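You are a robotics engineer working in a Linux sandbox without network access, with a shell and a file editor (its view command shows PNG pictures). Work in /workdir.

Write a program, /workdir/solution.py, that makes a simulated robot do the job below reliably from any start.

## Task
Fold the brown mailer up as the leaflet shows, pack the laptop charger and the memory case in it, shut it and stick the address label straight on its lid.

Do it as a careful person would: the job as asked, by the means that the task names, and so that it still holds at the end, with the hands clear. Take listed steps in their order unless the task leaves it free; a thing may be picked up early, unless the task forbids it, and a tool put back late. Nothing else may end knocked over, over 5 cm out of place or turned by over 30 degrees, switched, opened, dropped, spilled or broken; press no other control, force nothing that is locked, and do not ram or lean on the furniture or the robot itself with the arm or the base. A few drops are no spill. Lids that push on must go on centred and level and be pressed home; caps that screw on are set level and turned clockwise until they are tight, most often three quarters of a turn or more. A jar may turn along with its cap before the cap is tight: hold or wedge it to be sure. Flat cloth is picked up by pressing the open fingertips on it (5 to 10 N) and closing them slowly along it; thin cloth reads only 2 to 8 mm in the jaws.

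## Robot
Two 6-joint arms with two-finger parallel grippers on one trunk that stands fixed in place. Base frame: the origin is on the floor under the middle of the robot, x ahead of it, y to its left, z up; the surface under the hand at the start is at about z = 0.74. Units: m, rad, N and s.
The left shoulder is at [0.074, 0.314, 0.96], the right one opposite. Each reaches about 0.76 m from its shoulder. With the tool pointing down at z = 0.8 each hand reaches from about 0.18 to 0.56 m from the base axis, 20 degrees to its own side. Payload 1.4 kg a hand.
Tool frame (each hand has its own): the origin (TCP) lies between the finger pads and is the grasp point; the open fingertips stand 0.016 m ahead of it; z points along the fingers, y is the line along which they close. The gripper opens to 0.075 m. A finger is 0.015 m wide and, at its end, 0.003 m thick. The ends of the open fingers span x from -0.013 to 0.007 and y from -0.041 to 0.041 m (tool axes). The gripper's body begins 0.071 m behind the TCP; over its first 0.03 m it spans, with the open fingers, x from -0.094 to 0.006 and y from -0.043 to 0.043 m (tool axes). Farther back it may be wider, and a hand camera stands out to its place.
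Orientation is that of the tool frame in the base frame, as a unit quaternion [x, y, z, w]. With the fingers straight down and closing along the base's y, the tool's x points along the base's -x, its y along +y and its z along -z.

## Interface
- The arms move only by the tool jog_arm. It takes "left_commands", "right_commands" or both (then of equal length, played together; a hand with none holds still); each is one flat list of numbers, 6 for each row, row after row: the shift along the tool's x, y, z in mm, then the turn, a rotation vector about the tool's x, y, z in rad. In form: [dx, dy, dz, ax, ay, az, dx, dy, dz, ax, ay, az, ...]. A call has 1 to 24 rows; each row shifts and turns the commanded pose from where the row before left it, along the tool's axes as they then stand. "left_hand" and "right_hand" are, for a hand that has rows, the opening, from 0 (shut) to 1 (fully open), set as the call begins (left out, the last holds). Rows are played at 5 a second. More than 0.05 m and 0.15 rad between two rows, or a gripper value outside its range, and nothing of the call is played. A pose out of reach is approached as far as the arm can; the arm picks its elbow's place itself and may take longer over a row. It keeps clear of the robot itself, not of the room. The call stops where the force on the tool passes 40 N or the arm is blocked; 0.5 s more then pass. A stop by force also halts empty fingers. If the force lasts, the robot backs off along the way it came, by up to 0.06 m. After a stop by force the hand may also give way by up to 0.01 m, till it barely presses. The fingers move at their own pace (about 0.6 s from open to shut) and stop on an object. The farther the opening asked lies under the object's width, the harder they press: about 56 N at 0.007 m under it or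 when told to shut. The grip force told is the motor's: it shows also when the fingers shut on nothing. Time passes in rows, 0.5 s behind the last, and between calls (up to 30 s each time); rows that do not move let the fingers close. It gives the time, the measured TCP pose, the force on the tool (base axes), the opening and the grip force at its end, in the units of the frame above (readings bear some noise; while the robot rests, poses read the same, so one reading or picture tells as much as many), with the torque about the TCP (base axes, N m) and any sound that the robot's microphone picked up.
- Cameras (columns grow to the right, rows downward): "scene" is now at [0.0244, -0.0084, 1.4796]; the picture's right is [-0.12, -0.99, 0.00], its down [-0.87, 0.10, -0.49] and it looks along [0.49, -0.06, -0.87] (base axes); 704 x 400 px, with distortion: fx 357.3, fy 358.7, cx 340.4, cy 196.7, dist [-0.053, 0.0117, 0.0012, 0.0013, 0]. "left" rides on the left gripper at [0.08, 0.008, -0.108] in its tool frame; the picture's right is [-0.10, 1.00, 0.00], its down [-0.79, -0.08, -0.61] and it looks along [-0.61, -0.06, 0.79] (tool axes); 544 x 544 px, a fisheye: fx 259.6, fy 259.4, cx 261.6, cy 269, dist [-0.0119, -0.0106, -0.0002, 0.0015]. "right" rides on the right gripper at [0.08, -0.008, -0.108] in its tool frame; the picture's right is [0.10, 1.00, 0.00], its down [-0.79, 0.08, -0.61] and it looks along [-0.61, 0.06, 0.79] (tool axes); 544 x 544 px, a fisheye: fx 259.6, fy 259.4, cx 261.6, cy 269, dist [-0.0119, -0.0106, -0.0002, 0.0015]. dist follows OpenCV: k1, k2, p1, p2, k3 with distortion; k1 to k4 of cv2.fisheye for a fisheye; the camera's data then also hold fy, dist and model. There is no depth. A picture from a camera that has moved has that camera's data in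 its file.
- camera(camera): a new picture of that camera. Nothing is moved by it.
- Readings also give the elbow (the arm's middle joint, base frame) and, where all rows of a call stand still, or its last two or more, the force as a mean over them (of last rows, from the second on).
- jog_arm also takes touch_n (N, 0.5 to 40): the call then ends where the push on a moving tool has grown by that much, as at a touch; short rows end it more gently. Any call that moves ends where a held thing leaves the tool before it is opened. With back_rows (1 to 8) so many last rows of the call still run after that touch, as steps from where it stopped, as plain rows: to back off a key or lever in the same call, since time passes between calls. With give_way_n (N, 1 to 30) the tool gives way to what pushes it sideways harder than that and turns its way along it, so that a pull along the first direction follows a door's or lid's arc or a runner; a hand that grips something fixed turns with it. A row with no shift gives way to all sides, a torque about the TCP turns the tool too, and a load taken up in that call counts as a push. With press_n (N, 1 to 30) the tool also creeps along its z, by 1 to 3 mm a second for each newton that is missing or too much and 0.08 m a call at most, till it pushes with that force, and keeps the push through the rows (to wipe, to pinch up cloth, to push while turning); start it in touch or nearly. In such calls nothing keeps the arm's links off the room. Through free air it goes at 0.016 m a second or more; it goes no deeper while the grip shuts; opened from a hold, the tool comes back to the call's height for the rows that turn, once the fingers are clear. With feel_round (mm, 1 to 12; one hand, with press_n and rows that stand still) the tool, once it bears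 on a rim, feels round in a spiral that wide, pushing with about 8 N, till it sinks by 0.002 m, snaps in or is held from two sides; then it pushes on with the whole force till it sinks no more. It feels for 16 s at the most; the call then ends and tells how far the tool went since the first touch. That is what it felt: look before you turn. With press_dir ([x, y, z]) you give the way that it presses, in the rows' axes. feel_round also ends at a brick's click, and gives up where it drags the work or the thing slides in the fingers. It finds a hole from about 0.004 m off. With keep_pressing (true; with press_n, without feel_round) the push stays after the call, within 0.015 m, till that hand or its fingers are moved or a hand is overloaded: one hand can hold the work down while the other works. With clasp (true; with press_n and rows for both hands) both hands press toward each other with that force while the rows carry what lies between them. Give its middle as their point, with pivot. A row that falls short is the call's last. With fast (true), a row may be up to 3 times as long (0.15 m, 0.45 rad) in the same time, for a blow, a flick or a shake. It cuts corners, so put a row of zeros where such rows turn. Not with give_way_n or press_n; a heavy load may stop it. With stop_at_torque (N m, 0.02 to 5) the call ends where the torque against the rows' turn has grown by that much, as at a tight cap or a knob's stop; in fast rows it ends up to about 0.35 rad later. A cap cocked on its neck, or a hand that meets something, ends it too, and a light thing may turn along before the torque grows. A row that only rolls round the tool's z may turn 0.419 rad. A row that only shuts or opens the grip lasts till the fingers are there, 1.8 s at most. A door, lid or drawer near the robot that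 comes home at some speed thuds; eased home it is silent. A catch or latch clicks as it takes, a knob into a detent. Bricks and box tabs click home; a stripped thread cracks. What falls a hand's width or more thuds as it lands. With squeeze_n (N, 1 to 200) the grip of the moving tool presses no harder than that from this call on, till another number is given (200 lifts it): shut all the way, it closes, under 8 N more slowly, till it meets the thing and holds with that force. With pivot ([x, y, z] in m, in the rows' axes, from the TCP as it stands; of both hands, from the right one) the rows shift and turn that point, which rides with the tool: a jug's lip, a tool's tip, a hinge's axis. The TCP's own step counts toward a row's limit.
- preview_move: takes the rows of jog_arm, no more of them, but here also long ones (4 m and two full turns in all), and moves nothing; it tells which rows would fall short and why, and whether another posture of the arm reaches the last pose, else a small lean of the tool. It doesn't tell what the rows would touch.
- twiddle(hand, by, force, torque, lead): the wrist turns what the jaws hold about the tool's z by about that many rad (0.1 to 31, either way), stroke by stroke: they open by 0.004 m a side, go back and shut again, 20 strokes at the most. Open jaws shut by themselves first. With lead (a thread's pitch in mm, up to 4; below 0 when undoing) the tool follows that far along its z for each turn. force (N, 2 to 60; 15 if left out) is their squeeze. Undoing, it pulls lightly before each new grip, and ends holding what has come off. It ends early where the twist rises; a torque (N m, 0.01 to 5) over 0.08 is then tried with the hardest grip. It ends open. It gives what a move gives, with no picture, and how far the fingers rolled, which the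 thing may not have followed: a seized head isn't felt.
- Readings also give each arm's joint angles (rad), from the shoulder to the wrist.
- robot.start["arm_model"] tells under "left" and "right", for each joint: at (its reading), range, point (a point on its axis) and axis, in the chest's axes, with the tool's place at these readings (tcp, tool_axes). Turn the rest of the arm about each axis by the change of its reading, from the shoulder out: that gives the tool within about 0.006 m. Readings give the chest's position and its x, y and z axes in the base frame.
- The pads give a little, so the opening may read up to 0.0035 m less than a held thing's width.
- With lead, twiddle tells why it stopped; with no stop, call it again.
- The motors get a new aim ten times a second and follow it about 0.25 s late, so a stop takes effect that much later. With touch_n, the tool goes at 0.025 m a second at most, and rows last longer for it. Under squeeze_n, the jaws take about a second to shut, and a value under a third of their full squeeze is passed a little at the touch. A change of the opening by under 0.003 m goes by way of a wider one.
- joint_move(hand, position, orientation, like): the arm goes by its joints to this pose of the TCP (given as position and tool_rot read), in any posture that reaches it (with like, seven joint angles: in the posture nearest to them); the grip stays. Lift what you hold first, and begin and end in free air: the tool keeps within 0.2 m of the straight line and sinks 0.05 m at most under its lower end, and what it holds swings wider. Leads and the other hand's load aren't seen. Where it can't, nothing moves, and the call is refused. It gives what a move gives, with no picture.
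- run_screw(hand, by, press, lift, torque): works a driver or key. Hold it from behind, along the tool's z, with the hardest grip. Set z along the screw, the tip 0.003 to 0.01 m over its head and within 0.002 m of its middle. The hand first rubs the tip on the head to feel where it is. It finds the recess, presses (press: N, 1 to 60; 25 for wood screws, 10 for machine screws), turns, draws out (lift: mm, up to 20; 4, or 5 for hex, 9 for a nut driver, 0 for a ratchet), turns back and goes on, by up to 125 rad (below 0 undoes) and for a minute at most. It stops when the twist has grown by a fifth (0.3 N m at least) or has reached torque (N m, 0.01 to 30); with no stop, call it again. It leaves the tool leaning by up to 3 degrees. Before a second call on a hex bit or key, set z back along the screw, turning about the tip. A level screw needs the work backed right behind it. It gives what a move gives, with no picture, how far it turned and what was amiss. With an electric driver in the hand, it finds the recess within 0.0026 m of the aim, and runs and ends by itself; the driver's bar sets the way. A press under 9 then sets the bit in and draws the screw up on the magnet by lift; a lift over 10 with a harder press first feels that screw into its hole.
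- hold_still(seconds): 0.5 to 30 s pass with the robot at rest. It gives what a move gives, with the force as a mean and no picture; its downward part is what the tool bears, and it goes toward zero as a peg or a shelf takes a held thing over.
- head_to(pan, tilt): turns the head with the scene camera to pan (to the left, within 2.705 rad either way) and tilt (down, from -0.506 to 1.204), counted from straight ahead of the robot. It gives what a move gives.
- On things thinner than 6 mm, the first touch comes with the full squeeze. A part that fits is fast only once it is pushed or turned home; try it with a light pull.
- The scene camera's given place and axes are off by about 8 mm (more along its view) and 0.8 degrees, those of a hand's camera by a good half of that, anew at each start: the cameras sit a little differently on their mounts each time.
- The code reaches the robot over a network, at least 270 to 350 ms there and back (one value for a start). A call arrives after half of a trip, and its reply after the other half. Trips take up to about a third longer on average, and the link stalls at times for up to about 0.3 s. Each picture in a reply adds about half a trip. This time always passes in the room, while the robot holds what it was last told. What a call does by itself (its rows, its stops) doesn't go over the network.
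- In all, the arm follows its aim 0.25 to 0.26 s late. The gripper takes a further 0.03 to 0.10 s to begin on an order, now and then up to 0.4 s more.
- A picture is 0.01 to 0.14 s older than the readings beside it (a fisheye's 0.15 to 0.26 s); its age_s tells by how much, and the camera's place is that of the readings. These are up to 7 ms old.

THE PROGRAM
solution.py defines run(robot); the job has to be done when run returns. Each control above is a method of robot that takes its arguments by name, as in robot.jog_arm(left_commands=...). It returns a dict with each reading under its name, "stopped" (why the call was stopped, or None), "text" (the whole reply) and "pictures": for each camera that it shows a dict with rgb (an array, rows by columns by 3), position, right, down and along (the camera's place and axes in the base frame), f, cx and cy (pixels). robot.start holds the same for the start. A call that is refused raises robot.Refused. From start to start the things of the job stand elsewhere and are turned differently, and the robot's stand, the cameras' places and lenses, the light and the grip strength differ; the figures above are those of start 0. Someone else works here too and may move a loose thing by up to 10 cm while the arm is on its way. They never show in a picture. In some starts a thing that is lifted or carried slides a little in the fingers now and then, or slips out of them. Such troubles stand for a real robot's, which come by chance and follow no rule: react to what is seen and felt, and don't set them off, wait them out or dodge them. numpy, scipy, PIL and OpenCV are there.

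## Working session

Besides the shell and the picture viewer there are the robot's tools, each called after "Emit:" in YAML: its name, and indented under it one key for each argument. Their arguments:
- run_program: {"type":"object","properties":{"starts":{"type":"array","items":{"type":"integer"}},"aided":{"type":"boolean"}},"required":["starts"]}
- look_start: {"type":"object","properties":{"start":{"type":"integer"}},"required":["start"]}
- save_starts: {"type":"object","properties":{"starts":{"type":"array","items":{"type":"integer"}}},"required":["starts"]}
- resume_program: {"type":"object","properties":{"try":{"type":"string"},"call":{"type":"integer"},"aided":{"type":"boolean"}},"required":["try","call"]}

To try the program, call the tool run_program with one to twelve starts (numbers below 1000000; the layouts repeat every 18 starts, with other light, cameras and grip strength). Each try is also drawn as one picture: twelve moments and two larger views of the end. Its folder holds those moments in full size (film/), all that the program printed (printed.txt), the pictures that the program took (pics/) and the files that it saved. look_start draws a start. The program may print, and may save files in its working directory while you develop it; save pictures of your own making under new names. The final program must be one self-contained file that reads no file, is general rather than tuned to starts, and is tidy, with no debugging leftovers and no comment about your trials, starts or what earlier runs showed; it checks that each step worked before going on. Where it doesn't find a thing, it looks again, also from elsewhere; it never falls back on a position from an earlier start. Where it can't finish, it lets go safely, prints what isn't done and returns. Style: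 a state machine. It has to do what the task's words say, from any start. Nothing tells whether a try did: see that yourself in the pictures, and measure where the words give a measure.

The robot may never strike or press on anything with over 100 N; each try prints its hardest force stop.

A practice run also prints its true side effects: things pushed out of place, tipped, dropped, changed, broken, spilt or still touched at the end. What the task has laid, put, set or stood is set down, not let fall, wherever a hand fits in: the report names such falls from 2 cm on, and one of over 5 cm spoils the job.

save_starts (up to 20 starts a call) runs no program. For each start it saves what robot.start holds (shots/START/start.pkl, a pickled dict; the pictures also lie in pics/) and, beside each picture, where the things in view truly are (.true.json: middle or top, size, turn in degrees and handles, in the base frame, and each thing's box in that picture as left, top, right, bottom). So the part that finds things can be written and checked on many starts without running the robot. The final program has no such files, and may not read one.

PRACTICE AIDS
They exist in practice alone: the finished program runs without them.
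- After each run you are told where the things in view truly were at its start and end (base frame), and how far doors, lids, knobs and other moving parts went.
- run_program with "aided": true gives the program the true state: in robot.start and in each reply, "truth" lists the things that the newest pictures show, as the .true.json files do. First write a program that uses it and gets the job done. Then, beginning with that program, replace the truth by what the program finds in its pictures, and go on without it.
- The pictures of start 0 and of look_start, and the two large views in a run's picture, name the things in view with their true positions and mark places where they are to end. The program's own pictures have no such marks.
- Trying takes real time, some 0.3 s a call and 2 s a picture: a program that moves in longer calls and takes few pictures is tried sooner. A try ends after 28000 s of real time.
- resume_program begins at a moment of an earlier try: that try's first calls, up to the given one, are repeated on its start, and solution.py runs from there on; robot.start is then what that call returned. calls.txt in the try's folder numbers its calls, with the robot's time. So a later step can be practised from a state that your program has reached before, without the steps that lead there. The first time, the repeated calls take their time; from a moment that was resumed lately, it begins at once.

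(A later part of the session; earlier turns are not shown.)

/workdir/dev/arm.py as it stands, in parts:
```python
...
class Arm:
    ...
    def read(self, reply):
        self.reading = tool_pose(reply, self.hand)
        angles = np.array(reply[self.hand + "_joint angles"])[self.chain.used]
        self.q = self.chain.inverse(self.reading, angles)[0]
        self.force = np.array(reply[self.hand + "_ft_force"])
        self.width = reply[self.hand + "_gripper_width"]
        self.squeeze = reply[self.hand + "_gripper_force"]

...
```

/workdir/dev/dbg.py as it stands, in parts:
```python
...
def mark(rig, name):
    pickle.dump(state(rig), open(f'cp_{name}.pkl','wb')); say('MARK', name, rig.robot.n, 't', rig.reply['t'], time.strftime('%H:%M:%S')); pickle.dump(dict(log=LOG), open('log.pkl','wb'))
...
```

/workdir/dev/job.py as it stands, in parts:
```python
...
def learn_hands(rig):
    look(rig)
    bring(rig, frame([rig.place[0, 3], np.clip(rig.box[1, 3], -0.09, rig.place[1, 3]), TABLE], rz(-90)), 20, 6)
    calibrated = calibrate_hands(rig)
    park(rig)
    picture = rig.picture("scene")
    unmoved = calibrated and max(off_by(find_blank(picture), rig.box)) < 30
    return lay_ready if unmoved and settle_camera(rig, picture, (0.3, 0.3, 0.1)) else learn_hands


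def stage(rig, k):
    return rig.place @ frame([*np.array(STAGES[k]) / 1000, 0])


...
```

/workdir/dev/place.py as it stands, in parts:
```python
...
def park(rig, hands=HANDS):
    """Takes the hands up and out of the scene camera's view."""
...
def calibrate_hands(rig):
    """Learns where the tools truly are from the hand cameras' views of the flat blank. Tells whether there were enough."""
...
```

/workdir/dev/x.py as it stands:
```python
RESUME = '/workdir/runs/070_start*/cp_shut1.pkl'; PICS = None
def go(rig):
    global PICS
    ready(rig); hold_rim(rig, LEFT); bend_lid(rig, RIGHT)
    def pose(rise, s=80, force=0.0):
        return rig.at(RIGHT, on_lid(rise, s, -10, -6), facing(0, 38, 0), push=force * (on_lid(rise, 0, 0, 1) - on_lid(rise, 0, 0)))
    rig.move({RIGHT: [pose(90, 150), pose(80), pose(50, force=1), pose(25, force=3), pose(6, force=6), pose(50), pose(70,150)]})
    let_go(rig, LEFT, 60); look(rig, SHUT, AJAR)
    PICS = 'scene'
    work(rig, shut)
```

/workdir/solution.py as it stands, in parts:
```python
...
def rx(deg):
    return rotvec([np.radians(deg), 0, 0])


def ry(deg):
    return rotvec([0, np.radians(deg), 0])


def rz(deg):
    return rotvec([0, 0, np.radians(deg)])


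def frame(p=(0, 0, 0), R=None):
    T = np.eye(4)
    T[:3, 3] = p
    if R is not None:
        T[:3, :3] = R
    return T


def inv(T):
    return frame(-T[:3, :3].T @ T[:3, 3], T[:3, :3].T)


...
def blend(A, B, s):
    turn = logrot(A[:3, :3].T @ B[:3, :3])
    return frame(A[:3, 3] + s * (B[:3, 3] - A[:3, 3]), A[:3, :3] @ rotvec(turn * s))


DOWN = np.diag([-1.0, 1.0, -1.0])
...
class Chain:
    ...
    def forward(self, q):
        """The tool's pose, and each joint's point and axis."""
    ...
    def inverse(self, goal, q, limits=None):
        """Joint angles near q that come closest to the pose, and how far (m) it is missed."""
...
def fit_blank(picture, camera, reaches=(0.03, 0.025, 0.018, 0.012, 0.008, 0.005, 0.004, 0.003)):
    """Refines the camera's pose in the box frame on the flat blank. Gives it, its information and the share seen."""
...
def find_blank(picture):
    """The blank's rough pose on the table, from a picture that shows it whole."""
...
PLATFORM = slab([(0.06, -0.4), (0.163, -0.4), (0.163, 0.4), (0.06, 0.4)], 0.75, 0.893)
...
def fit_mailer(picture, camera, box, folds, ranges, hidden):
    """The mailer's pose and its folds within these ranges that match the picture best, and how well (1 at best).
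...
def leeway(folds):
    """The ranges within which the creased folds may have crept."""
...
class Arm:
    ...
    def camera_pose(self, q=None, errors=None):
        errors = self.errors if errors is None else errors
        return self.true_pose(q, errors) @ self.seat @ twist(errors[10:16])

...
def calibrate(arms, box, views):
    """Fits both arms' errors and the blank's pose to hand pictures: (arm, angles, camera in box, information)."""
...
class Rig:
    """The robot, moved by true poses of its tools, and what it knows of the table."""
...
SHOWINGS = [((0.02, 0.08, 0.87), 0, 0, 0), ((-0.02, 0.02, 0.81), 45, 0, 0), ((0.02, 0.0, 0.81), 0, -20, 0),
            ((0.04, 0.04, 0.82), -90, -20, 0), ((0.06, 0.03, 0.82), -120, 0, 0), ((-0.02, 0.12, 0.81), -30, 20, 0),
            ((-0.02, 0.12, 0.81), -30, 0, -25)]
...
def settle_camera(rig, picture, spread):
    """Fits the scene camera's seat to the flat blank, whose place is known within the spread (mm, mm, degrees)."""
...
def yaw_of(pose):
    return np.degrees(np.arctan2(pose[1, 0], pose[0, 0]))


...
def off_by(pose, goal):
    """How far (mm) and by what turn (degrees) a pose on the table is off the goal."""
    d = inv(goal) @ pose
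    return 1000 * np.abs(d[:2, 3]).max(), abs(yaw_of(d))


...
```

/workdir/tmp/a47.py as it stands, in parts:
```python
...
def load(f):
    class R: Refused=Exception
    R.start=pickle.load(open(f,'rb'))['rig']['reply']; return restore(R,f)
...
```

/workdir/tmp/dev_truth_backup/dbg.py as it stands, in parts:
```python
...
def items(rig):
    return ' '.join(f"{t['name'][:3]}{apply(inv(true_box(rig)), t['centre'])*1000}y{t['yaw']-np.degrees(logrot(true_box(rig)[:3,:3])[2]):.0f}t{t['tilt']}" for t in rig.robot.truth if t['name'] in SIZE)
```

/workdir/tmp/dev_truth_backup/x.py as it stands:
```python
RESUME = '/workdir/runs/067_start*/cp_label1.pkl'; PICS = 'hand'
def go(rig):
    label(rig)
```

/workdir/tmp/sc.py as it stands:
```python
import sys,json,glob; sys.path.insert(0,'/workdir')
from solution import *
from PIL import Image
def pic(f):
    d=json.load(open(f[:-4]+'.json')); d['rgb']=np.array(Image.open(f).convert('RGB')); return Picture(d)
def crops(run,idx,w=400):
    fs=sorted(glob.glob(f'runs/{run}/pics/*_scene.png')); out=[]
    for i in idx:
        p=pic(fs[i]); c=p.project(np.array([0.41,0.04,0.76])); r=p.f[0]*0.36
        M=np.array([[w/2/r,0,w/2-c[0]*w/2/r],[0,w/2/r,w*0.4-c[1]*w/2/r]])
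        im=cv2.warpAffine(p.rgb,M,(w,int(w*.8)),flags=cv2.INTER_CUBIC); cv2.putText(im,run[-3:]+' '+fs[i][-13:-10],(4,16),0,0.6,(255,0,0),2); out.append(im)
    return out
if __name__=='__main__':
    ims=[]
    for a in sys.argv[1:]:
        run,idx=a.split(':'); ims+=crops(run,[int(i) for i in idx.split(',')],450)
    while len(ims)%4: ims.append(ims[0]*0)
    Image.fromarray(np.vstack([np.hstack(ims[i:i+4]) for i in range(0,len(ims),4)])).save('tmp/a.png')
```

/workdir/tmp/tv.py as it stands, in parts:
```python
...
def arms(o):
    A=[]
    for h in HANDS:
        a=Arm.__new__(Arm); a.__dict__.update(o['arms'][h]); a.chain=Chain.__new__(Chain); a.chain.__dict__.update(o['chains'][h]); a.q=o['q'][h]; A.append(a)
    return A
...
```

```bash
cd /workdir; cat > tmp/recal.py <<'E'
import sys,json,glob,pickle; sys.path.insert(0,'/workdir'); sys.path.insert(0,'/workdir/tmp')
import solution as S
from solution import *
from sc import pic
np.set_printoptions(precision=2,suppress=True,linewidth=200)
class R: pass
def go(run,n):
    r=R(); r.start=pickle.load(open(f'shots/{n}/start.pkl','rb'))
    rig=Rig(r)
    fs=sorted(glob.glob(f'runs/{run}_start{n}/pics/*.png'))[3:]
    k=next(i for i,f in enumerate(fs) if 'scene' not in f and 'left' in f and 'left' in fs[i+6] and 'right' in fs[i+7])
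    scenes=[f for f in fs[:k] if 'scene' in f]
    p=pic(scenes[0]); rig.box=find_blank(p); print('first',rig.box[:3,3],settle_camera(rig,p,(100,100,20)),rig.box[:3,3],yaw_of(rig.box), rig.seat[:3,3]*1000)
    p=pic(scenes[-1]); b=find_blank(p)
    fit=fit_mailer(p,p.pose@rig.seat,b,rig.folds,leeway(rig.folds),[PLATFORM]); rig.box=fit.pose; print('look',fit.pose[:3,3],yaw_of(fit.pose),fit.quality)
    shots=[]
    for f in fs[k:k+14]:
        h='left' if 'left' in f else 'right'; arm=rig.arms[h]; P=pic(f)
        T=P.pose@inv(arm.seat); q=arm.chain.inverse(T,arm.ahead); 
        (x,y,z),yaw,pitch,roll=SHOWINGS[len(shots)%7]; s=arm.side
        pose = frame([rig.box[0, 3] + x, rig.box[1, 3] + s * y, z], rz(s * yaw) @ ry(pitch) @ rx(-s * roll) @ DOWN)
        q0=arm.q if len(shots)%7==0 else shots[-1][1]
        for t in np.linspace(0,1,12)[1:]:
            q0=arm.chain.inverse(blend(arm.chain.forward(q0)[0],T,t),q0)[0]
        shots.append((arm,q0,P))
    for rnd in range(3):
        fits=[(arm,q,*fit_blank(P,inv(rig.box)@arm.camera_pose(q))) for arm,q,P in shots]
        print('shares',np.array([f[4] for f in fits]))
        views=[f[:4] for f in fits if f[4]>0.45]
        rig.box,mis=calibrate(rig.arms,rig.box,views)
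        print(' mis',mis,'box',rig.box[:3,3]*1000,yaw_of(rig.box))
    for h,a in rig.arms.items(): print(h,a.errors*1000)
    p=pic(fs[k+14]); b=find_blank(p); print('after',b[:3,3],off_by(b,rig.box), fit_blank(p,inv(rig.box)@p.pose@rig.seat)[2], settle_camera(rig,p,(0.3,0.3,0.1)), rig.seat[:3,3]*1000)
    return rig,shots
if __name__=='__main__':
    for n in sys.argv[1:]:
        print('=====',n); rig,shots=go('077',n)
        pickle.dump({h:a.errors for h,a in rig.arms.items()},open(f'tmp/err{n}.pkl','wb'))
E
time (python3 tmp/recal.py 195 196 > tmp/r1.txt 2>&1 & python3 tmp/recal.py 193 187 > tmp/r2.txt 2>&1; wait); cat tmp/r1.txt tmp/r2.txt
```

```text
===== 195
first [ 0.33 -0.11  0.74] True [ 0.32 -0.1   0.74] -104.08678883662739 [0.04 3.85 6.07]
look [ 0.35 -0.08  0.74] -91.5 0.9384873497719438
shares [0.81 0.75 0.75 0.86 0.75 0.74 0.73 0.77 0.77 0.75 0.79 0.79 0.69 0.67]
 mis [1.3  0.89 0.92 0.83 0.84 1.51 1.48 1.01 1.05 0.29 1.45 1.06 1.55 1.54] box [377.15 -69.37 740.  ] -91.26987362371759
shares [0.81 0.74 0.75 0.86 0.75 0.74 0.73 0.77 0.77 0.74 0.79 0.79 0.69 0.66]
 mis [1.34 0.89 0.93 0.84 0.82 1.51 1.51 0.97 1.05 0.28 1.44 1.08 1.58 1.55] box [377.36 -69.23 740.  ] -91.2625294039246
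shares [0.81 0.74 0.75 0.86 0.75 0.74 0.73 0.77 0.77 0.74 0.79 0.79 0.69 0.67]
 mis [1.31 0.94 0.87 0.84 0.85 1.51 1.49 0.98 1.04 0.28 1.42 1.07 1.56 1.56] box [377.34 -69.23 740.  ] -91.26136217997858
left [  3.22   2.55   2.03  27.74  27.64 -49.94   0.76   0.01   9.41   3.89  -0.41   4.49  -0.62  -5.14  -2.56  -1.25   6.56  -3.79  -1.32  -1.12 -17.62  -2.03]
right [ -0.33   1.28   2.85 -20.01 -14.01   2.81   0.31  -0.09   9.7    3.86  -4.29  -1.53   7.88   8.2   -6.8   -3.62  -3.46  -3.37  -3.44   0.81 -18.83  -0.2 ]
after [ 0.36 -0.1   0.74] (np.float64(31.14788690830042), np.float64(1.2613621799785764)) 0.808 True [ -7.71 -11.88  18.53]
===== 196
first [ 0.33 -0.02  0.74] True [ 0.35 -0.03  0.74] -93.37827714211494 [ -0.01 -14.06 -21.96]
look [ 0.35 -0.03  0.74] -93.5 0.9496367359584761
shares [0.83 0.81 0.59 0.25 0.76 0.73 0.74 0.81 0.87 0.62 0.12 0.81 0.74 0.69]
 mis [0.63 1.69 3.88 1.   1.5  1.47 0.72 1.01 3.13 1.18 1.75 0.76] box [334.19 -21.97 740.  ] -93.34437982290996
shares [0.83 0.81 0.74 0.81 0.76 0.73 0.73 0.82 0.87 0.75 0.82 0.81 0.74 0.69]
 mis [0.52 1.17 0.72 1.31 1.14 1.45 1.68 0.78 1.1  0.59 1.91 1.09 2.   1.01] box [334.13 -21.89 740.  ] -93.34075328203012
shares [0.83 0.81 0.75 0.81 0.76 0.74 0.74 0.82 0.87 0.74 0.82 0.81 0.74 0.69]
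 mis [0.51 1.22 0.69 1.35 1.13 1.43 1.7  0.78 1.11 0.61 1.91 1.08 1.99 1.  ] box [334.13 -21.89 740.  ] -93.33706424961284
left [ -3.68  -0.01   0.97 -54.84 -29.1   30.18   0.6    0.05   9.43   4.05  -1.14  -0.78   1.14  -9.66  -2.79  -1.58 -12.45   5.83  -2.15   0.39 -19.87   2.3 ]
right [ -1.07   2.62   3.51 -28.61   7.81 -76.89   0.75   0.03   9.6    3.89  -3.03  -2.93   4.41  -6.24  -3.27  -2.48  -6.11   3.44  -0.73  -2.47 -20.14  -0.71]
after [ 0.34 -0.03  0.74] (np.float64(5.990057238095462), np.float64(0.3370642496128249)) 0.8333333333333334 True [ -3.71  -5.79 -28.77]
===== 193
first [0.42 0.07 0.74] True [0.41 0.05 0.74] -77.42486226946367 [ -0.05  -7.26 -11.29]
look [0.36 0.02 0.74] -87.49999999999999 0.9585398185789499
shares [0.82 0.73 0.81 0.79 0.8  0.71 0.75 0.82 0.77 0.81 0.83 0.85 0.75 0.67]
 mis [0.81 1.07 1.03 1.24 1.55 1.   1.04 0.57 1.39 1.56 0.91 1.67 1.17 1.23] box [346.71  21.82 740.  ] -87.47114922053971
shares [0.82 0.73 0.8  0.78 0.8  0.71 0.75 0.82 0.77 0.81 0.83 0.85 0.75 0.67]
 mis [0.8  1.07 1.1  1.23 1.55 0.99 1.04 0.6  1.4  1.54 0.92 1.66 1.14 1.25] box [346.56  21.8  740.  ] -87.46738767016643
shares [0.82 0.73 0.81 0.78 0.8  0.71 0.75 0.82 0.77 0.81 0.83 0.85 0.74 0.67]
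 mis [0.8  1.1  1.08 1.24 1.54 1.01 1.02 0.57 1.39 1.53 0.9  1.67 1.17 1.24] box [346.57  21.79 740.  ] -87.47150324764218
left [  1.38   1.69  -0.66 -21.35  14.08   6.72   0.61  -0.09   9.58   4.14  -1.09  -0.74  -4.55   5.2   -4.28  -2.85  -6.25  -1.27  -0.83   0.64 -15.76  -0.87]
right [ -2.56   1.2    2.32  12.56 -33.84 -29.94   0.45   0.02  10.05   4.24   0.43   3.76  -8.4   -0.49   2.52   1.63   4.65  -2.94  -3.07   0.88 -16.36  -1.61]
after [0.37 0.04 0.74] (np.float64(22.037937881332347), np.float64(0.4715032476421887)) 0.8232662192393736 True [  2.98   3.45 -19.43]
===== 187
first [ 0.32 -0.12  0.74] True [ 0.31 -0.11  0.74] -118.48424614595393 [0.01 3.15 4.97]
look [ 0.35 -0.09  0.74] -94.25 0.950968620654905
shares [0.81 0.76 0.8  0.78 0.86 0.78 0.72 0.8  0.77 0.77 0.84 0.81 0.74 0.7 ]
 mis [1.64 0.74 0.89 1.07 1.09 1.52 1.41 1.05 0.97 1.27 1.14 1.03 1.17 1.02] box [352.67 -95.88 740.  ] -94.47526181370137
shares [0.81 0.76 0.8  0.78 0.86 0.78 0.72 0.8  0.77 0.77 0.84 0.81 0.74 0.7 ]
 mis [1.64 0.74 0.88 1.08 1.07 1.51 1.43 1.05 0.98 1.27 1.15 1.03 1.17 1.03] box [352.65 -95.95 740.  ] -94.47351321626721
shares [0.81 0.76 0.8  0.78 0.86 0.78 0.72 0.8  0.77 0.77 0.84 0.81 0.74 0.7 ]
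 mis [1.63 0.74 0.91 1.07 1.07 1.52 1.42 1.05 1.02 1.25 1.16 1.04 1.16 1.02] box [352.66 -95.95 740.  ] -94.47833175255126
left [  2.99   1.78   0.45  24.03  26.21  -1.28   0.59   0.02   9.77   4.04  -3.16   0.25  -4.22  -5.79  -2.19  -0.8    4.89  -2.59  -2.68   0.78 -18.53  -1.87]
right [ -0.85   2.31  -1.31 -19.2  -28.76  11.61   0.52  -0.19   9.61   3.95   0.93   4.05  -0.19  -2.75   0.41   0.08  -4.26  -4.97  -1.36   0.43 -16.23  -0.54]
after [ 0.36 -0.09  0.74] (np.float64(7.011528058440852), np.float64(1.478331752551244)) 0.856 True [4.98 0.97 6.35]
real	0m33.869s
user	1m5.182s
sys	0m0.630s
```

```bash
cd /workdir; cat dev/dbg.py dev/all.py build.sh; cat runs/077_start193/printed.txt | head -30; cat runs/077_start187/printed.txt | head -30; ls runs/077_start193/film; grep -v camera runs/077_start193/calls.txt | awk '{printf "%s:%s%s ", $1,$2,($4=="jog_arm"?"":"("$4")")}' | cut -c1-3500
```

```text
import pickle, time, os, sys, traceback
np.set_printoptions(precision=1, suppress=True, linewidth=200)
LOG = []; DEFL = []; PICS = None
class Counted:
    def __init__(s, robot, n=0): s._r = robot; s.n = n; s.start = robot.start; s.Refused = robot.Refused; s.truth = robot.start.get('truth')
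    def __getattr__(s, k):
        f = getattr(s._r, k)
        def g(**a):
            s.n += 1
            r = f(**a)
            if r.get('truth'): s.truth = list({t['name']: t for t in (s.truth or []) + r['truth']}.values())
            return r
        return g
OUT = []; HIDE = ()
def say(*a):
    OUT.append(' '.join(str(x) for x in a)); open('out.txt','a').write(OUT[-1]+'\n')
def extras(r):
    return [l.replace('approached as far as the arm can','')[:110] for l in r['text'].split('\n') if not l.startswith(('left_','right_','chest','head','t:')) and 'joints allow' not in l and not l.startswith('stops so far')]
SHORT = {'front wall':'F','back wall':'B','lid':'L','tuck flap':'T'}
for _a in ('left','right'):
    for _n,_k in (('front ear','fe'),('back ear','be'),('outer wall','o'),('wall top','t'),('inner wall','i'),('lid wing','w')): SHORT[_a+' '+_n] = _a[0]+_k
def angles(rig, thr=1.5):
    T = rig.robot.truth or []
    s = ' '.join(sorted(f"{SHORT[t['name'][13:]]}={t['now']:.0f}" for t in T if t['name'][13:] in SHORT and 'now' in t and abs(t['now'])>thr and SHORT[t['name'][13:]] not in HIDE))
    for t in T:
        if t['name']=='brown mailer': s += f" |{t['centre'][0]*1000:.0f},{t['centre'][1]*1000:.0f},{t['yaw']:.0f}" + (f" tilt{t['tilt']}" if t['tilt']>1 else '')
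    return s
def show(rig, tag='', *hands, pic=False):
    o = f"#{rig.robot.n} {tag}"
    for h in hands:
        a = rig.arms[h]; F = (rig.box[:3,:3].T@a.force)*[-a.side,1,1]
        o += f" {h[0]}({','.join(f'{x:.0f}' for x in rig.tip(h))})F({','.join(f'{x:.0f}' for x in F)})w{a.width*1000:.0f}"
    say(o, angles(rig), *extras(rig.reply))
    if pic and PICS: shot(rig, hands[0] if PICS=='hand' else PICS, tag)
_play = Rig.play
def _logged(self, angles, grip, options):
    q0 = {h: self.arms[h].q for h in angles}
    r = _play(self, angles, grip, options)
    for h in angles: a = self.arms[h]; DEFL.append(dict(h=h, n=getattr(self.robot,'n',0), q0=q0[h], path=np.array(angles[h]), lead=a.lead, q=a.q, F=a.force, M=self.reply[h+'_wrist_torque']))
    return r
Rig.play = _logged
def shot(rig, c, tag=''):
    p = rig.robot.camera(camera=c)
    LOG.append(dict(cam=c, tag=tag, n=rig.robot.n, pic=p['pictures'][c], truth=p.get('truth'), q={h:a.q for h,a in rig.arms.items()}, w={h:a.width for h,a in rig.arms.items()}, box=getattr(rig,'box',None)))
    return Picture(p['pictures'][c])
def state(rig):
    d = {k:v for k,v in rig.__dict__.items() if k not in ('robot','arms')}
    d['tries'] = {k.__name__: v for k, v in rig.tries.items()}
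    d['seen'] = rig.seen and (rig.seen[0].__dict__, *rig.seen[1:])
    d['reply'] = {k:v for k,v in rig.reply.items() if k!='pictures'}
    return dict(rig=d, arms={h:{k:v for k,v in a.__dict__.items() if k!='chain'} for h,a in rig.arms.items()}, chains={h:a.chain.__dict__ for h,a in rig.arms.items()}, n=rig.robot.n)
def mark(rig, name):
    pickle.dump(state(rig), open(f'cp_{name}.pkl','wb')); say('MARK', name, rig.robot.n, 't', rig.reply['t'], time.strftime('%H:%M:%S')); pickle.dump(dict(log=LOG), open('log.pkl','wb'))
def restore(robot, path, cls=None):
    import glob
    ds = [pickle.load(open(p,'rb')) for p in glob.glob(path)]; ds = [d.get('state', d) for d in ds]
    def far(d):
        r = d['rig']['reply']
        return sum(np.abs(np.array(r[k]) - robot.start[k]).sum() for k in ('left_joint angles', 'right_joint angles') if k in robot.start) + 0.001 * abs(r['t'] - robot.start.get('t', 0))
    d = min(ds, key=far)
    say('resumed', d['n'], d['rig']['reply']['t'], robot.start.get('t'), far(d))
    rig = (cls or Rig).__new__(cls or Rig); rig.__dict__.update(d['rig']); rig.robot = Counted(robot, d['n']); rig.arms = {}
    rig.tries = Counter({globals()[k]: v for k, v in rig.tries.items() if k in globals()})
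    if rig.seen: p = Picture.__new__(Picture); p.__dict__.update(rig.seen[0]); rig.seen = (p, *rig.seen[1:])
    for h in HANDS:
        a = Arm.__new__(Arm); a.__dict__.update(d['arms'][h]); a.chain = Chain.__new__(Chain); a.chain.__dict__.update(d['chains'][h]); rig.arms[h] = a
    return rig
def run(robot):
    rig = restore(robot, RESUME) if RESUME else Rig(Counted(robot))
    try: go(rig)
    except Exception: say(traceback.format_exc()[-900:])
    finally: pickle.dump(dict(log=LOG, defl=DEFL, state=state(rig)), open('log.pkl','wb'))
Rig.picture = lambda self, c: shot(self, c, sys._getframe(2).f_code.co_name)
def fresh(): return {t['name']: t for t in LOG[-1]['truth'] or []}
def true_box(rig):
    t = {x['name']: x for x in rig.robot.truth}['brown mailer']
    return frame([t['centre'][0], t['centre'][1], TABLE], rz(t['yaw']))
def compare(rig, fit):
    T = fresh(); o = f"#{rig.robot.n} look q{fit.quality:.2f} |{rig.box[0,3]*1000:.0f},{rig.box[1,3]*1000:.0f},{yaw_of(rig.box):.0f}"
    if 'brown mailer' in T:
        d = inv(true_box(rig)) @ rig.box; o += f" err{d[0,3]*1000:.0f},{d[1,3]*1000:.0f},{yaw_of(d):.1f}" + (f" TILT{T['brown mailer']['tilt']}" if T['brown mailer']['tilt'] > 1 else '')
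    now = {SHORT[n[13:]]: t['now'] for n, t in T.items() if n[13:] in SHORT and 'now' in t}
    for k, v in rig.folds.items():
        if k[0] in 'lr' and k[1:] in LOCKED and rolled(rig.folds, k[0]) and abs(v - now.get(k, v)) < 9: continue
        if abs(v) > 3 or abs(now.get(k, 0)) > 3: o += f" {k}={v:.0f}" + (f"/{now[k]:.0f}" + '!' * int(abs(v - now[k]) > 9) if k in now else '')
    say(o)
def compare_thing(rig, name):
    t = fresh().get(name); p = rig.things[name]
    say(f"  {name[:6]} {p[0,3]*1000:.0f},{p[1,3]*1000:.0f},{yaw_of(p):.0f}", *([f"err{(p[:2,3]-t['centre'][:2])*1000} {(yaw_of(p)-t['yaw']+90)%180-90:.0f} z{t['centre'][2]} t{t['tilt']}"] if t else []))
def lab(rig):
    if rig.robot.truth: say(*[f"  label {apply(inv(true_box(rig)), t['centre'])*1000} y{t['yaw']-yaw_of(true_box(rig)):.0f} t{t['tilt']} {np.array(t['foot_top_z'])*1000-740}" for t in rig.robot.truth if 'address' in t['name']])
RESUME = None; PICS = None
def go(rig): work(rig, survey)
cd /workdir/dev; cat base.py blank.py shape.py things.py arm.py rig.py place.py look.py fold.py pack.py lid.py label.py job.py dbg.py "$@" > ../solution.py; python3 -m py_compile ../solution.py
    0 s: finding the things
    5 s: calibrating the hands
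   91 s: laying the items ready
  113 s: laying the items ready
  136 s: laying the items ready
  140 s: creasing the side strips
  156 s: creasing the side strips
  172 s: creasing the side strips
  189 s: creasing the side strips
  189 s: creasing the left wing
  209 s: creasing the left wing
  209 s: creasing the front wall
  247 s: creasing the front wall
  267 s: creasing the front wall
  267 s: raising the back wall
  329 s: raising the back wall
  416 s: raising the back wall
  416 s: raising the front wall
  476 s: raising the front wall
  476 s: turning the ears in
  536 s: turning the ears in
  536 s: rolling the side walls
  606 s: turning the ears in
  606 s: rolling the side walls
  679 s: turning the ears in
  679 s: rolling the side walls
  746 s: turning the ears in
  746 s: rolling the side walls
  823 s: turning the ears in
  823 s: rolling the side walls
    0 s: finding the things
    5 s: calibrating the hands
  108 s: laying the items ready
  128 s: laying the items ready
  151 s: laying the items ready
  156 s: creasing the side strips
  209 s: creasing the side strips
  226 s: creasing the side strips
  226 s: creasing the left wing
  245 s: creasing the left wing
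  245 s: creasing the front wall
  284 s: creasing the front wall
  303 s: creasing the front wall
  342 s: creasing the front wall
  342 s: raising the back wall
  403 s: raising the back wall
  503 s: raising the back wall
  503 s: raising the front wall
  562 s: raising the front wall
  562 s: turning the ears in
  620 s: turning the ears in
  620 s: rolling the side walls
  669 s: turning the ears in
  669 s: rolling the side walls
  768 s: turning the ears in
  768 s: rolling the side walls
  855 s: turning the ears in
  855 s: rolling the side walls
  968 s: turning the ears in
  968 s: rolling the side walls
00_0s.png
01_36s.png
02_91s.png
03_156s.png
04_228s.png
05_347s.png
06_467s.png
07_536s.png
08_631s.png
09_813s.png
10_912s.png
11_1050s.png
1:3.1 2:4.8(head_to) 5:8.1 7:13.7 8:16.4 9:19.5 10:21.2 11:22.4 12:24.7 13:29.0 15:32.8 17:35.9 19:39.1 21:43.6 23:46.4 25:51.0 27:53.7 29:56.5 30:59.9 32:63.1 34:66.2 36:70.8 38:73.5 40:78.1 42:80.8 44:83.6 45:91.1 47:93.7 49:95.0(preview_move) 50:95.3(preview_move) 51:95.7(preview_move) 52:99.3 54:102.3 55:104.2 56:105.6 57:107.5 58:109.4 59:110.9 60:112.8 61:117.0 63:118.1(preview_move) 64:118.4(preview_move) 65:118.8(preview_move) 66:122.2 68:125.2 69:127.1 70:128.5 71:130.3 72:132.2 73:133.6 74:135.5 75:139.8 77:144.2 78:145.5 79:147.4 80:149.4 81:151.1 82:153.3 83:155.9 85:161.0 86:162.3 87:164.1 88:166.1 89:167.7 90:170.0 91:172.5 93:177.8 94:179.0 95:180.9 96:182.8 97:184.5 98:186.8 99:189.4 101:195.5 102:197.6 103:199.4 104:201.4 105:203.1 106:205.7 107:209.0 109:214.8 110:217.3 111:219.6 112:220.9 113:222.1 114:224.0 115:228.1 117:234.1 118:235.4 119:237.2 120:239.3 121:240.9 122:243.2 123:247.3 125:253.9 126:255.2 127:257.1 128:259.1 129:260.7 130:263.0 131:267.1 133:271.3 134:275.4 135:277.6 136:279.7 137:281.1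 138:282.6 139:285.8 140:289.0 141:291.0 142:293.4 143:314.3(hold_still) 144:316.9 145:321.6 146:323.5 147:325.9 148:329.2 150:338.9 151:341.5 152:344.7 153:345.9 154:347.2 155:349.1 156:353.2 158:357.2 159:361.3 160:363.6 161:365.7 162:367.1 163:368.6 164:372.0 165:375.1 166:376.8 167:379.3 168:400.1(hold_still) 169:403.0 170:407.7 171:410.0 172:412.4 173:415.7 175:421.6 176:424.0 177:427.1 178:429.4 179:431.0 180:432.7 181:434.9 182:437.6 183:439.2 184:440.8 185:466.7(hold_still) 186:470.1 187:472.8 188:476.5 190:481.0 191:484.1 192:486.4 193:487.8 194:491.5 195:496.4 196:498.9 197:501.1 198:506.6 199:509.1 200:512.7 201:514.9 202:516.4 203:520.1 204:523.5 205:525.6 206:529.1 207:531.5 208:535.5 210:540.4 211:543.4 212:545.7 213:547.2 214:551.4 215:552.6 216:554.7 217:556.2 218:557.3 219:558.5 220:559.6 221:560.6 222:561.9 223:563.7 224:564.9 225:566.2 226:567.4 227:568.5 228:570.1 229:572.0 230:574.9 231:577.4 232:579.8 233:582.3 234:584.7 235:587.2 236:589.4 237:591.7 238:593.9 239:595.2 240:596.3 241:597.5 242:599.7 243:601.8 244:605.5 246:614.0 247:616.8 248:618.5 249:621.4 250:622.4 251:623.4 252:624.7 253:627.4 254:630.5 256:634.2 257:637.4 258:639.7 259:641.1 260:645.0 261:646.2 262:648.3 263:649.4 264:650.9 265:652.2 266:653.3 267:654.3 268:655.6 269:657.3 270:658.6 271:659.8 272:661.1 273:662.7 274:663.8 275:665.3 276:668.1 277:669.2 278:670.4 279:672.5 280:675.1 281:678.8 283:686.6 284:689.7 285:691.9 286:693.6 287:697.3 288:699.1 289:700.6 290:701.8 291:703.1 292:704.6 293:705.8 294:707.1 295:708.4 296:709.9 297:712.8 298:715.2 299:717.6 300:720.1 301:722.5 302:725.0 303:727.2 304:729.5 305:731.7 306:734.0 307:735.6 308:737.4 309:739.8 310:741.8 311:745.5 313:754.8 314:757.7 315:759.3 316:762.4 317:763.5 318:764.5 319:765.8 320:768.5 321:771.5 323:775.3 324:778.4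 325:780.6 326:782.3 327:786.2 328:787.4 329:789.5 330:791.1 331:792.6 332:793.9 333:795.0 334:796.1 335:797.3 336:798.7 337:800.0 338:801.2 339:802.5 340:803.5 341:805.1 342:806.5 343:809.4 344:811.8 345:813.1 346:814.4 347:816.4 348:819.1 349:822.8 351:830.2 352:833.1 353:834.7 354:836.2 355:837.3 356:838.4 357:839.6 358:842.5 359:845.6 361:849.4 362:852.5 363:854.8 364:856.4 365:860.1 366:861.8 367:863.2 368:864.4 369:865.7 370:867.0 371:868.2 372:869.3 373:870.9 374:872.3 375:875.2 376:877.6 377:878.9 378:880.2 379:882.2 380:884.9 381:888.6 383:896.5 384:899.4 385:901.0 386:902.5 387:903.5 388:904.6 389:905.9 390:908.5 391:911.6 393:915.5 394:9
```

```bash
cd /workdir; for r in runs/076_*; do echo $r; grep -h -i "hold" $r/out.txt | head -3 | cut -c1-220; done
```

```text
runs/076_start36
#146 hold r(43,-41,-2)F(-1,1,25)w0 F=18 li=13 lw=15 ri=26 |361,21,-90
#163 hold r(8,10,-2)F(5,-0,27)w0 B=71 F=18 L=-8 li=14 lw=22 ri=26 |365,17,-94
#177 hold r(16,5,1)F(4,-2,26)w0 B=71 F=82 L=-8 li=14 lw=22 ri=26 |367,19,-94
runs/076_start37
runs/076_start38
#127 hold r(44,-35,-1)F(2,-4,28)w0 F=18 li=15 lw=14 ri=16 |367,21,-89
#144 hold r(11,13,2)F(5,-1,27)w0 B=73 F=18 L=-10 li=15 lw=23 ri=16 |373,18,-91
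#158 hold r(16,6,2)F(6,-5,27)w0 B=73 F=84 L=-10 li=15 lw=23 ri=16 |374,19,-91
runs/076_start39
#144 hold r(42,-41,-2)F(0,-1,26)w0 F=22 li=16 lw=14 ri=14 |366,21,-92
#161 hold r(9,8,-1)F(3,0,24)w0 B=70 F=22 L=-8 li=16 lw=22 ri=14 |369,18,-94
#175 hold r(17,1,0)F(4,-3,24)w0 B=70 F=82 L=-8 li=16 lw=22 ri=14 |371,21,-95
runs/076_start40
#146 hold r(43,-41,-1)F(1,1,24)w0 F=22 li=14 lw=24 ri=13 |350,23,-93
#171 hold r(38,-37,-1)F(0,-1,25)w0 B=67 F=22 L=-7 li=14 lw=27 ri=13 |356,16,-93
#188 hold r(6,12,0)F(4,0,23)w0 B=80 F=22 L=-7 li=14 lw=27 ri=13 |357,17,-93
runs/076_start41
#168 hold r(40,-39,-3)F(1,-0,25)w0 F=18 li=16 lw=26 ri=16 |368,20,-90
#185 hold r(39,-40,-3)F(-0,-1,24)w0 B=65 F=18 L=-10 li=16 lw=26 ri=16 |370,17,-92
#202 hold r(7,10,-2)F(5,2,24)w0 B=79 F=18 L=-10 li=16 lw=26 ri=16 |371,18,-91
runs/076_start42
#153 hold r(45,-42,-2)F(-1,-0,23)w0 F=18 li=16 lw=14 ri=16 |355,45,-91
#170 hold r(10,8,-1)F(4,2,23)w0 B=74 F=18 L=-9 lbe=-2 li=16 lw=23 rbe=-5 ri=16 |357,41,-93
#184 hold r(19,3,0)F(3,-4,21)w0 B=74 F=82 L=-9 lbe=-2 li=16 lw=23 rbe=-5 ri=16 |359,42,-94
runs/076_start44
#152 hold r(39,-41,1)F(1,-1,25)w0 F=20 li=14 lw=17 ri=16 |358,21,-91
#169 hold r(6,10,2)F(5,-0,26)w0 B=72 F=20 L=-8 li=14 lw=23 ri=16 |362,17,-95
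#183 hold r(15,6,3)F(3,-2,25)w0 B=72 F=83 L=-8 li=14 lw=23 ri=16 |364,19,-95
runs/076_start45
#151 hold r(40,-38,-1)F(2,-1,26)w0 F=20 li=16 lw=13 ri=16 |354,18,-93
#168 hold r(8,13,-0)F(5,0,25)w0 B=69 F=20 L=-7 li=16 lw=22 ri=16 |358,15,-96
#182 hold r(14,2,1)F(3,-1,23)w0 B=69 F=83 L=-7 li=16 lw=22 ri=16 |360,17,-96
runs/076_start46
#137 hold r(40,-39,-2)F(2,-1,27)w0 F=20 li=16 lw=17 ri=16 |363,59,-90
#154 hold r(6,11,-1)F(5,-3,25)w0 B=72 F=20 L=-8 li=16 lw=23 ri=16 |368,55,-93
#168 hold r(15,4,-0)F(5,-4,24)w0 B=72 F=83 L=-8 li=16 lw=23 ri=16 |369,57,-93
runs/076_start47
#135 hold r(35,-45,-2)F(1,-2,27)w0 F=20 li=16 lw=14 ri=14 |366,21,-93 right hand out of reach, : row 3 (row 3: the arm would meet the robot's body; short by 0.004 m and 0.017 rad)
#161 hold r(2,4,0)F(2,-1,23)w0 B=71 F=21 L=-7 li=16 lw=23 ri=15 |357,11,-92 right hand out of reach, : row 4 (row 4: the arm would meet the robot's body; short by 0.006 m and 0.017 rad)
#187 hold r(11,-1,-1)F(2,-2,26)w0 B=71 F=82 L=-7 li=16 lw=22 ri=15 |359,20,-91
runs/076_start50
#145 hold r(39,-39,0)F(0,-1,26)w0 F=19 li=13 lw=25 ri=17 |362,18,-91
#162 hold r(10,12,-3)F(7,-0,28)w0 B=79 F=19 L=-9 li=13 lw=26 ri=17 |366,18,-92
#176 hold r(14,5,2)F(5,-2,26)w0 B=78 F=80 L=-9 li=13 lw=26 ri=17 |369,21,-93
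```

```bash
cd /workdir; python3 - <<'E'
import re
p='dev/job.py'; s=open(p).read()
old=s[s.index("    calibrated = calibrate_hands(rig)"):s.index("def stage(rig, k):")]
new='''    before, box = find_blank(rig.seen[0]), rig.box
    calibrated = calibrate_hands(rig)
    park(rig)
    picture = rig.picture("scene")
    rig.seat = inv(picture.pose) @ rig.box @ inv(box) @ picture.pose @ rig.seat
    unmoved = calibrated and (np.array(off_by(find_blank(picture), before)) < (15, 5)).all()
    return lay_ready if unmoved and settle_camera(rig, picture, (0.3, 0.3, 0.1)) else learn_hands


'''
s=s.replace(old,new); open(p,'w').write(s)
open('dev/x.py','w').write('''RESUME = None; PICS = None
def go(rig):
    state = survey
    while state:
        rig.tries[state] += 1
        mark(rig, state.__name__ + str(rig.tries[state]))
        if rig.tries[side_wall] == 1 and state is ears or rig.tries[back_wall] > 3: break
        state = state(rig)
''')
E
./build.sh x.py
```

```text
(no output)
```

Emit:
run_program:
  starts: [193,187]
  aided: true

```text
start 193: the program ran to its end; ended at 521 s after 217 calls; force stops 0; side effects: none; picture: runs/079_start193/film.png
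truly, at the start (base frame, m): brown mailer middle [0.391, 0.05, 0.741], turned -77.0 degrees; laptop charger middle [0.37, 0.407, 0.751], turned 101.0 degrees; brown mailer inside top [0.395, 0.051, 0.743], turned -77.0 degrees; memory case middle [0.533, 0.315, 0.748], turned -70.0 degrees; address label middle [0.536, -0.323, 0.815], turned -64.0 degrees; red plug middle [0.319, 0.565, 0.745], turned -90.0 degrees; brown mailer right front ear middle [0.328, -0.089, 0.741], turned to -0.0 degrees (shut 90.0, open 0.0); brown mailer front wall middle [0.3, 0.03, 0.741], turned to 0.0 degrees (shut 90.0, open 0.0); yellow plug middle [0.318, 0.675, 0.746], turned -90.0 degrees; orange plug middle [0.32, 0.73, 0.744], turned -90.0 degrees; brown mailer right outer wall middle [0.419, -0.077, 0.741], turned to 0.0 degrees (shut 90.0, open 0.0); brown mailer right wall top middle [0.427, -0.111, 0.741], turned to 0.0 degrees (shut 90.0, open 0.0); brown mailer right inner wall middle [0.435, -0.144, 0.741], turned to 0.0 degrees (shut 90.0, open 0.0); red lead middle [0.47, 0.565, 0.743]; brown mailer left front ear middle [0.274, 0.149, 0.741], turned to -0.0 degrees (shut 90.0, open 0.0); yellow lead middle [0.47, 0.675, 0.743]
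truly, at the end (base frame, m): brown mailer middle [0.378, 0.022, 0.741], turned -94.0 degrees; laptop charger middle [0.283, 0.311, 0.751], turned 90.0 degrees; brown mailer inside top [0.382, 0.022, 0.743], turned -94.0 degrees; memory case middle [0.455, 0.278, 0.748], turned -90.0 degrees; address label middle [0.536, -0.323, 0.815], turned -64.0 degrees; red plug middle [0.319, 0.565, 0.745], turned -90.0 degrees; new keyboard middle [0.46, -0.515, 0.751], turned 0.0 degrees; red lead middle [0.47, 0.565, 0.743]; yellow plug middle [0.318, 0.675, 0.746], turned -90.0 degrees; brown mailer right inner wall middle [0.363, -0.175, 0.751], turned to 16.1 degrees (shut 90.0, open 0.0); brown mailer left lid wing middle [0.461, 0.125, 0.865], turned to 22.3 degrees (shut 90.0, open 0.0); brown mailer left wall top middle [0.385, 0.117, 0.805], turned to 82.0 degrees (shut 90.0, open 0.0); brown mailer left front ear middle [0.347, 0.12, 0.774], turned to 89.5 degrees (shut 90.0, open 0.0); label feeder middle [0.56, -0.311, 0.777], turned -64.0 degrees; brown mailer left outer wall middle [0.385, 0.121, 0.773], turned to 89.6 degrees (shut 90.0, open 0.0); retaining cap middle [0.481, -0.646, 0.767], turned -90.0 degrees
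truly, parts that move: brown mailer right front ear turns from 90 (shut) to 0 (open) degrees: -0 at the start, -4.7 to -0 on the way, -0.9 at the end; brown mailer front wall turns from 90 (shut) to 0 (open) degrees: 0 at the start, 0 to 137 on the way, 83.9 at the end; brown mailer right outer wall turns from 90 (shut) to 0 (open) degrees: 0 at the start, -0.2 to 0.5 on the way, 0.2 at the end; brown mailer right wall top turns from 90 (shut) to 0 (open) degrees: 0 at the start, 0 to 4.6 on the way, 0.4 at the end; brown mailer right inner wall turns from 90 (shut) to 0 (open) degrees: 0 at the start, 0 to 41.5 on the way, 16.1 at the end; brown mailer left front ear turns from 90 (shut) to 0 (open) degrees: -0 at the start, -4.7 to 154.7 on the way, 89.5 at the end; brown mailer left inner wall turns from 90 (shut) to 0 (open) degrees: 0 at the start, 0 to 124.3 on the way, 97.3 at the end; brown mailer left wall top turns from 90 (shut) to 0 (open) degrees: 0 at the start, -1.3 to 82.9 on the way, 82 at the end

start 187: the program ran to its end; ended at 545 s after 232 calls; force stops 0; side effects: none; picture: runs/079_start187/film.png
truly, at the start (base frame, m): brown mailer middle [0.314, -0.12, 0.741], turned -119.0 degrees; laptop charger middle [0.405, 0.26, 0.751], turned 109.0 degrees; brown mailer inside top [0.317, -0.122, 0.743], turned -119.0 degrees; memory case middle [0.301, 0.26, 0.748], turned 20.0 degrees; address label middle [0.322, -0.479, 0.815], turned -105.0 degrees; brown mailer left front ear middle [0.293, 0.031, 0.741], turned to -0.0 degrees (shut 90.0, open 0.0); brown mailer right back ear middle [0.335, -0.272, 0.741], turned to 0.0 degrees (shut 90.0, open 0.0); brown mailer back wall middle [0.395, -0.165, 0.741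], turned to -0.0 degrees (shut 90.0, open 0.0); brown mailer right outer wall middle [0.251, -0.234, 0.741], turned to 0.0 degrees (shut 90.0, open 0.0); brown mailer right wall top middle [0.234, -0.265, 0.741], turned to 0.0 degrees (shut 90.0, open 0.0); brown mailer left outer wall middle [0.376, -0.007, 0.741], turned to 0.0 degrees (shut 90.0, open 0.0); brown mailer left wall top middle [0.393, 0.024, 0.741], turned to 0.0 degrees (shut 90.0, open 0.0); brown mailer right lid wing middle [0.422, -0.307, 0.741], turned to 0.0 degrees (shut 90.0, open 0.0); brown mailer left inner wall middle [0.41, 0.054, 0.741], turned to 0.0 degrees (shut 90.0, open 0.0); brown mailer front wall middle [0.232, -0.075, 0.741], turned to 0.0 degrees (shut 90.0, open 0.0); brown mailer right inner wall middle [0.217, -0.295, 0.741], turned to 0.0 degrees (shut 90.0, open 0.0)
truly, at the end (base frame, m): brown mailer middle [0.365, 0.024, 0.741], turned -95.0 degrees; laptop charger middle [0.459, 0.274, 0.751], turned 90.0 degrees; brown mailer inside top [0.369, 0.023, 0.743], turned -95.0 degrees; memory case middle [0.281, 0.307, 0.748], turned -91.0 degrees; address label middle [0.322, -0.479, 0.815], turned -105.0 degrees; label feeder middle [0.347, -0.486, 0.777], turned -105.0 degrees; red plug middle [0.219, 0.415, 0.745], turned -90.0 degrees; red lead middle [0.37, 0.415, 0.743]; yellow plug middle [0.218, 0.525, 0.746], turned -90.0 degrees; yellow lead middle [0.37, 0.525, 0.743]; orange plug middle [0.22, 0.58, 0.744], turned -90.0 degrees; orange lead middle [0.37, 0.578, 0.743]; red plug middle [0.522, 0.415, 0.745], turned -90.0 degrees; brown mailer right inner wall middle [0.346, -0.173, 0.751], turned to 16.1 degrees (shut 90.0, open 0.0); yellow plug middle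 [0.522, 0.525, 0.746], turned -90.0 degrees; brown mailer left lid wing middle [0.449, 0.125, 0.865], turned to 23.0 degrees (shut 90.0, open 0.0)
truly, parts that move: brown mailer left front ear turns from 90 (shut) to 0 (open) degrees: -0 at the start, -3.6 to 155.4 on the way, 89.5 at the end; brown mailer right back ear turns from 90 (shut) to 0 (open) degrees: 0 at the start, -0.9 to 0.2 on the way, -0.8 at the end; brown mailer back wall turns from 90 (shut) to 0 (open) degrees: -0 at the start, -0.1 to 139.7 on the way, 84 at the end; brown mailer right outer wall turns from 90 (shut) to 0 (open) degrees: 0 at the start, -0.2 to 0.4 on the way, 0.1 at the end; brown mailer right wall top turns from 90 (shut) to 0 (open) degrees: 0 at the start, 0 to 5.4 on the way, 0.5 at the end; brown mailer left outer wall turns from 90 (shut) to 0 (open) degrees: 0 at the start, -0.1 to 91.7 on the way, 89.6 at the end; brown mailer left wall top turns from 90 (shut) to 0 (open) degrees: 0 at the start, -2.1 to 82.3 on the way, 80.9 at the end; brown mailer right lid wing turns from 90 (shut) to 0 (open) degrees: 0 at the start, 0 to 0.1 on the way, 0.1 at the end
```

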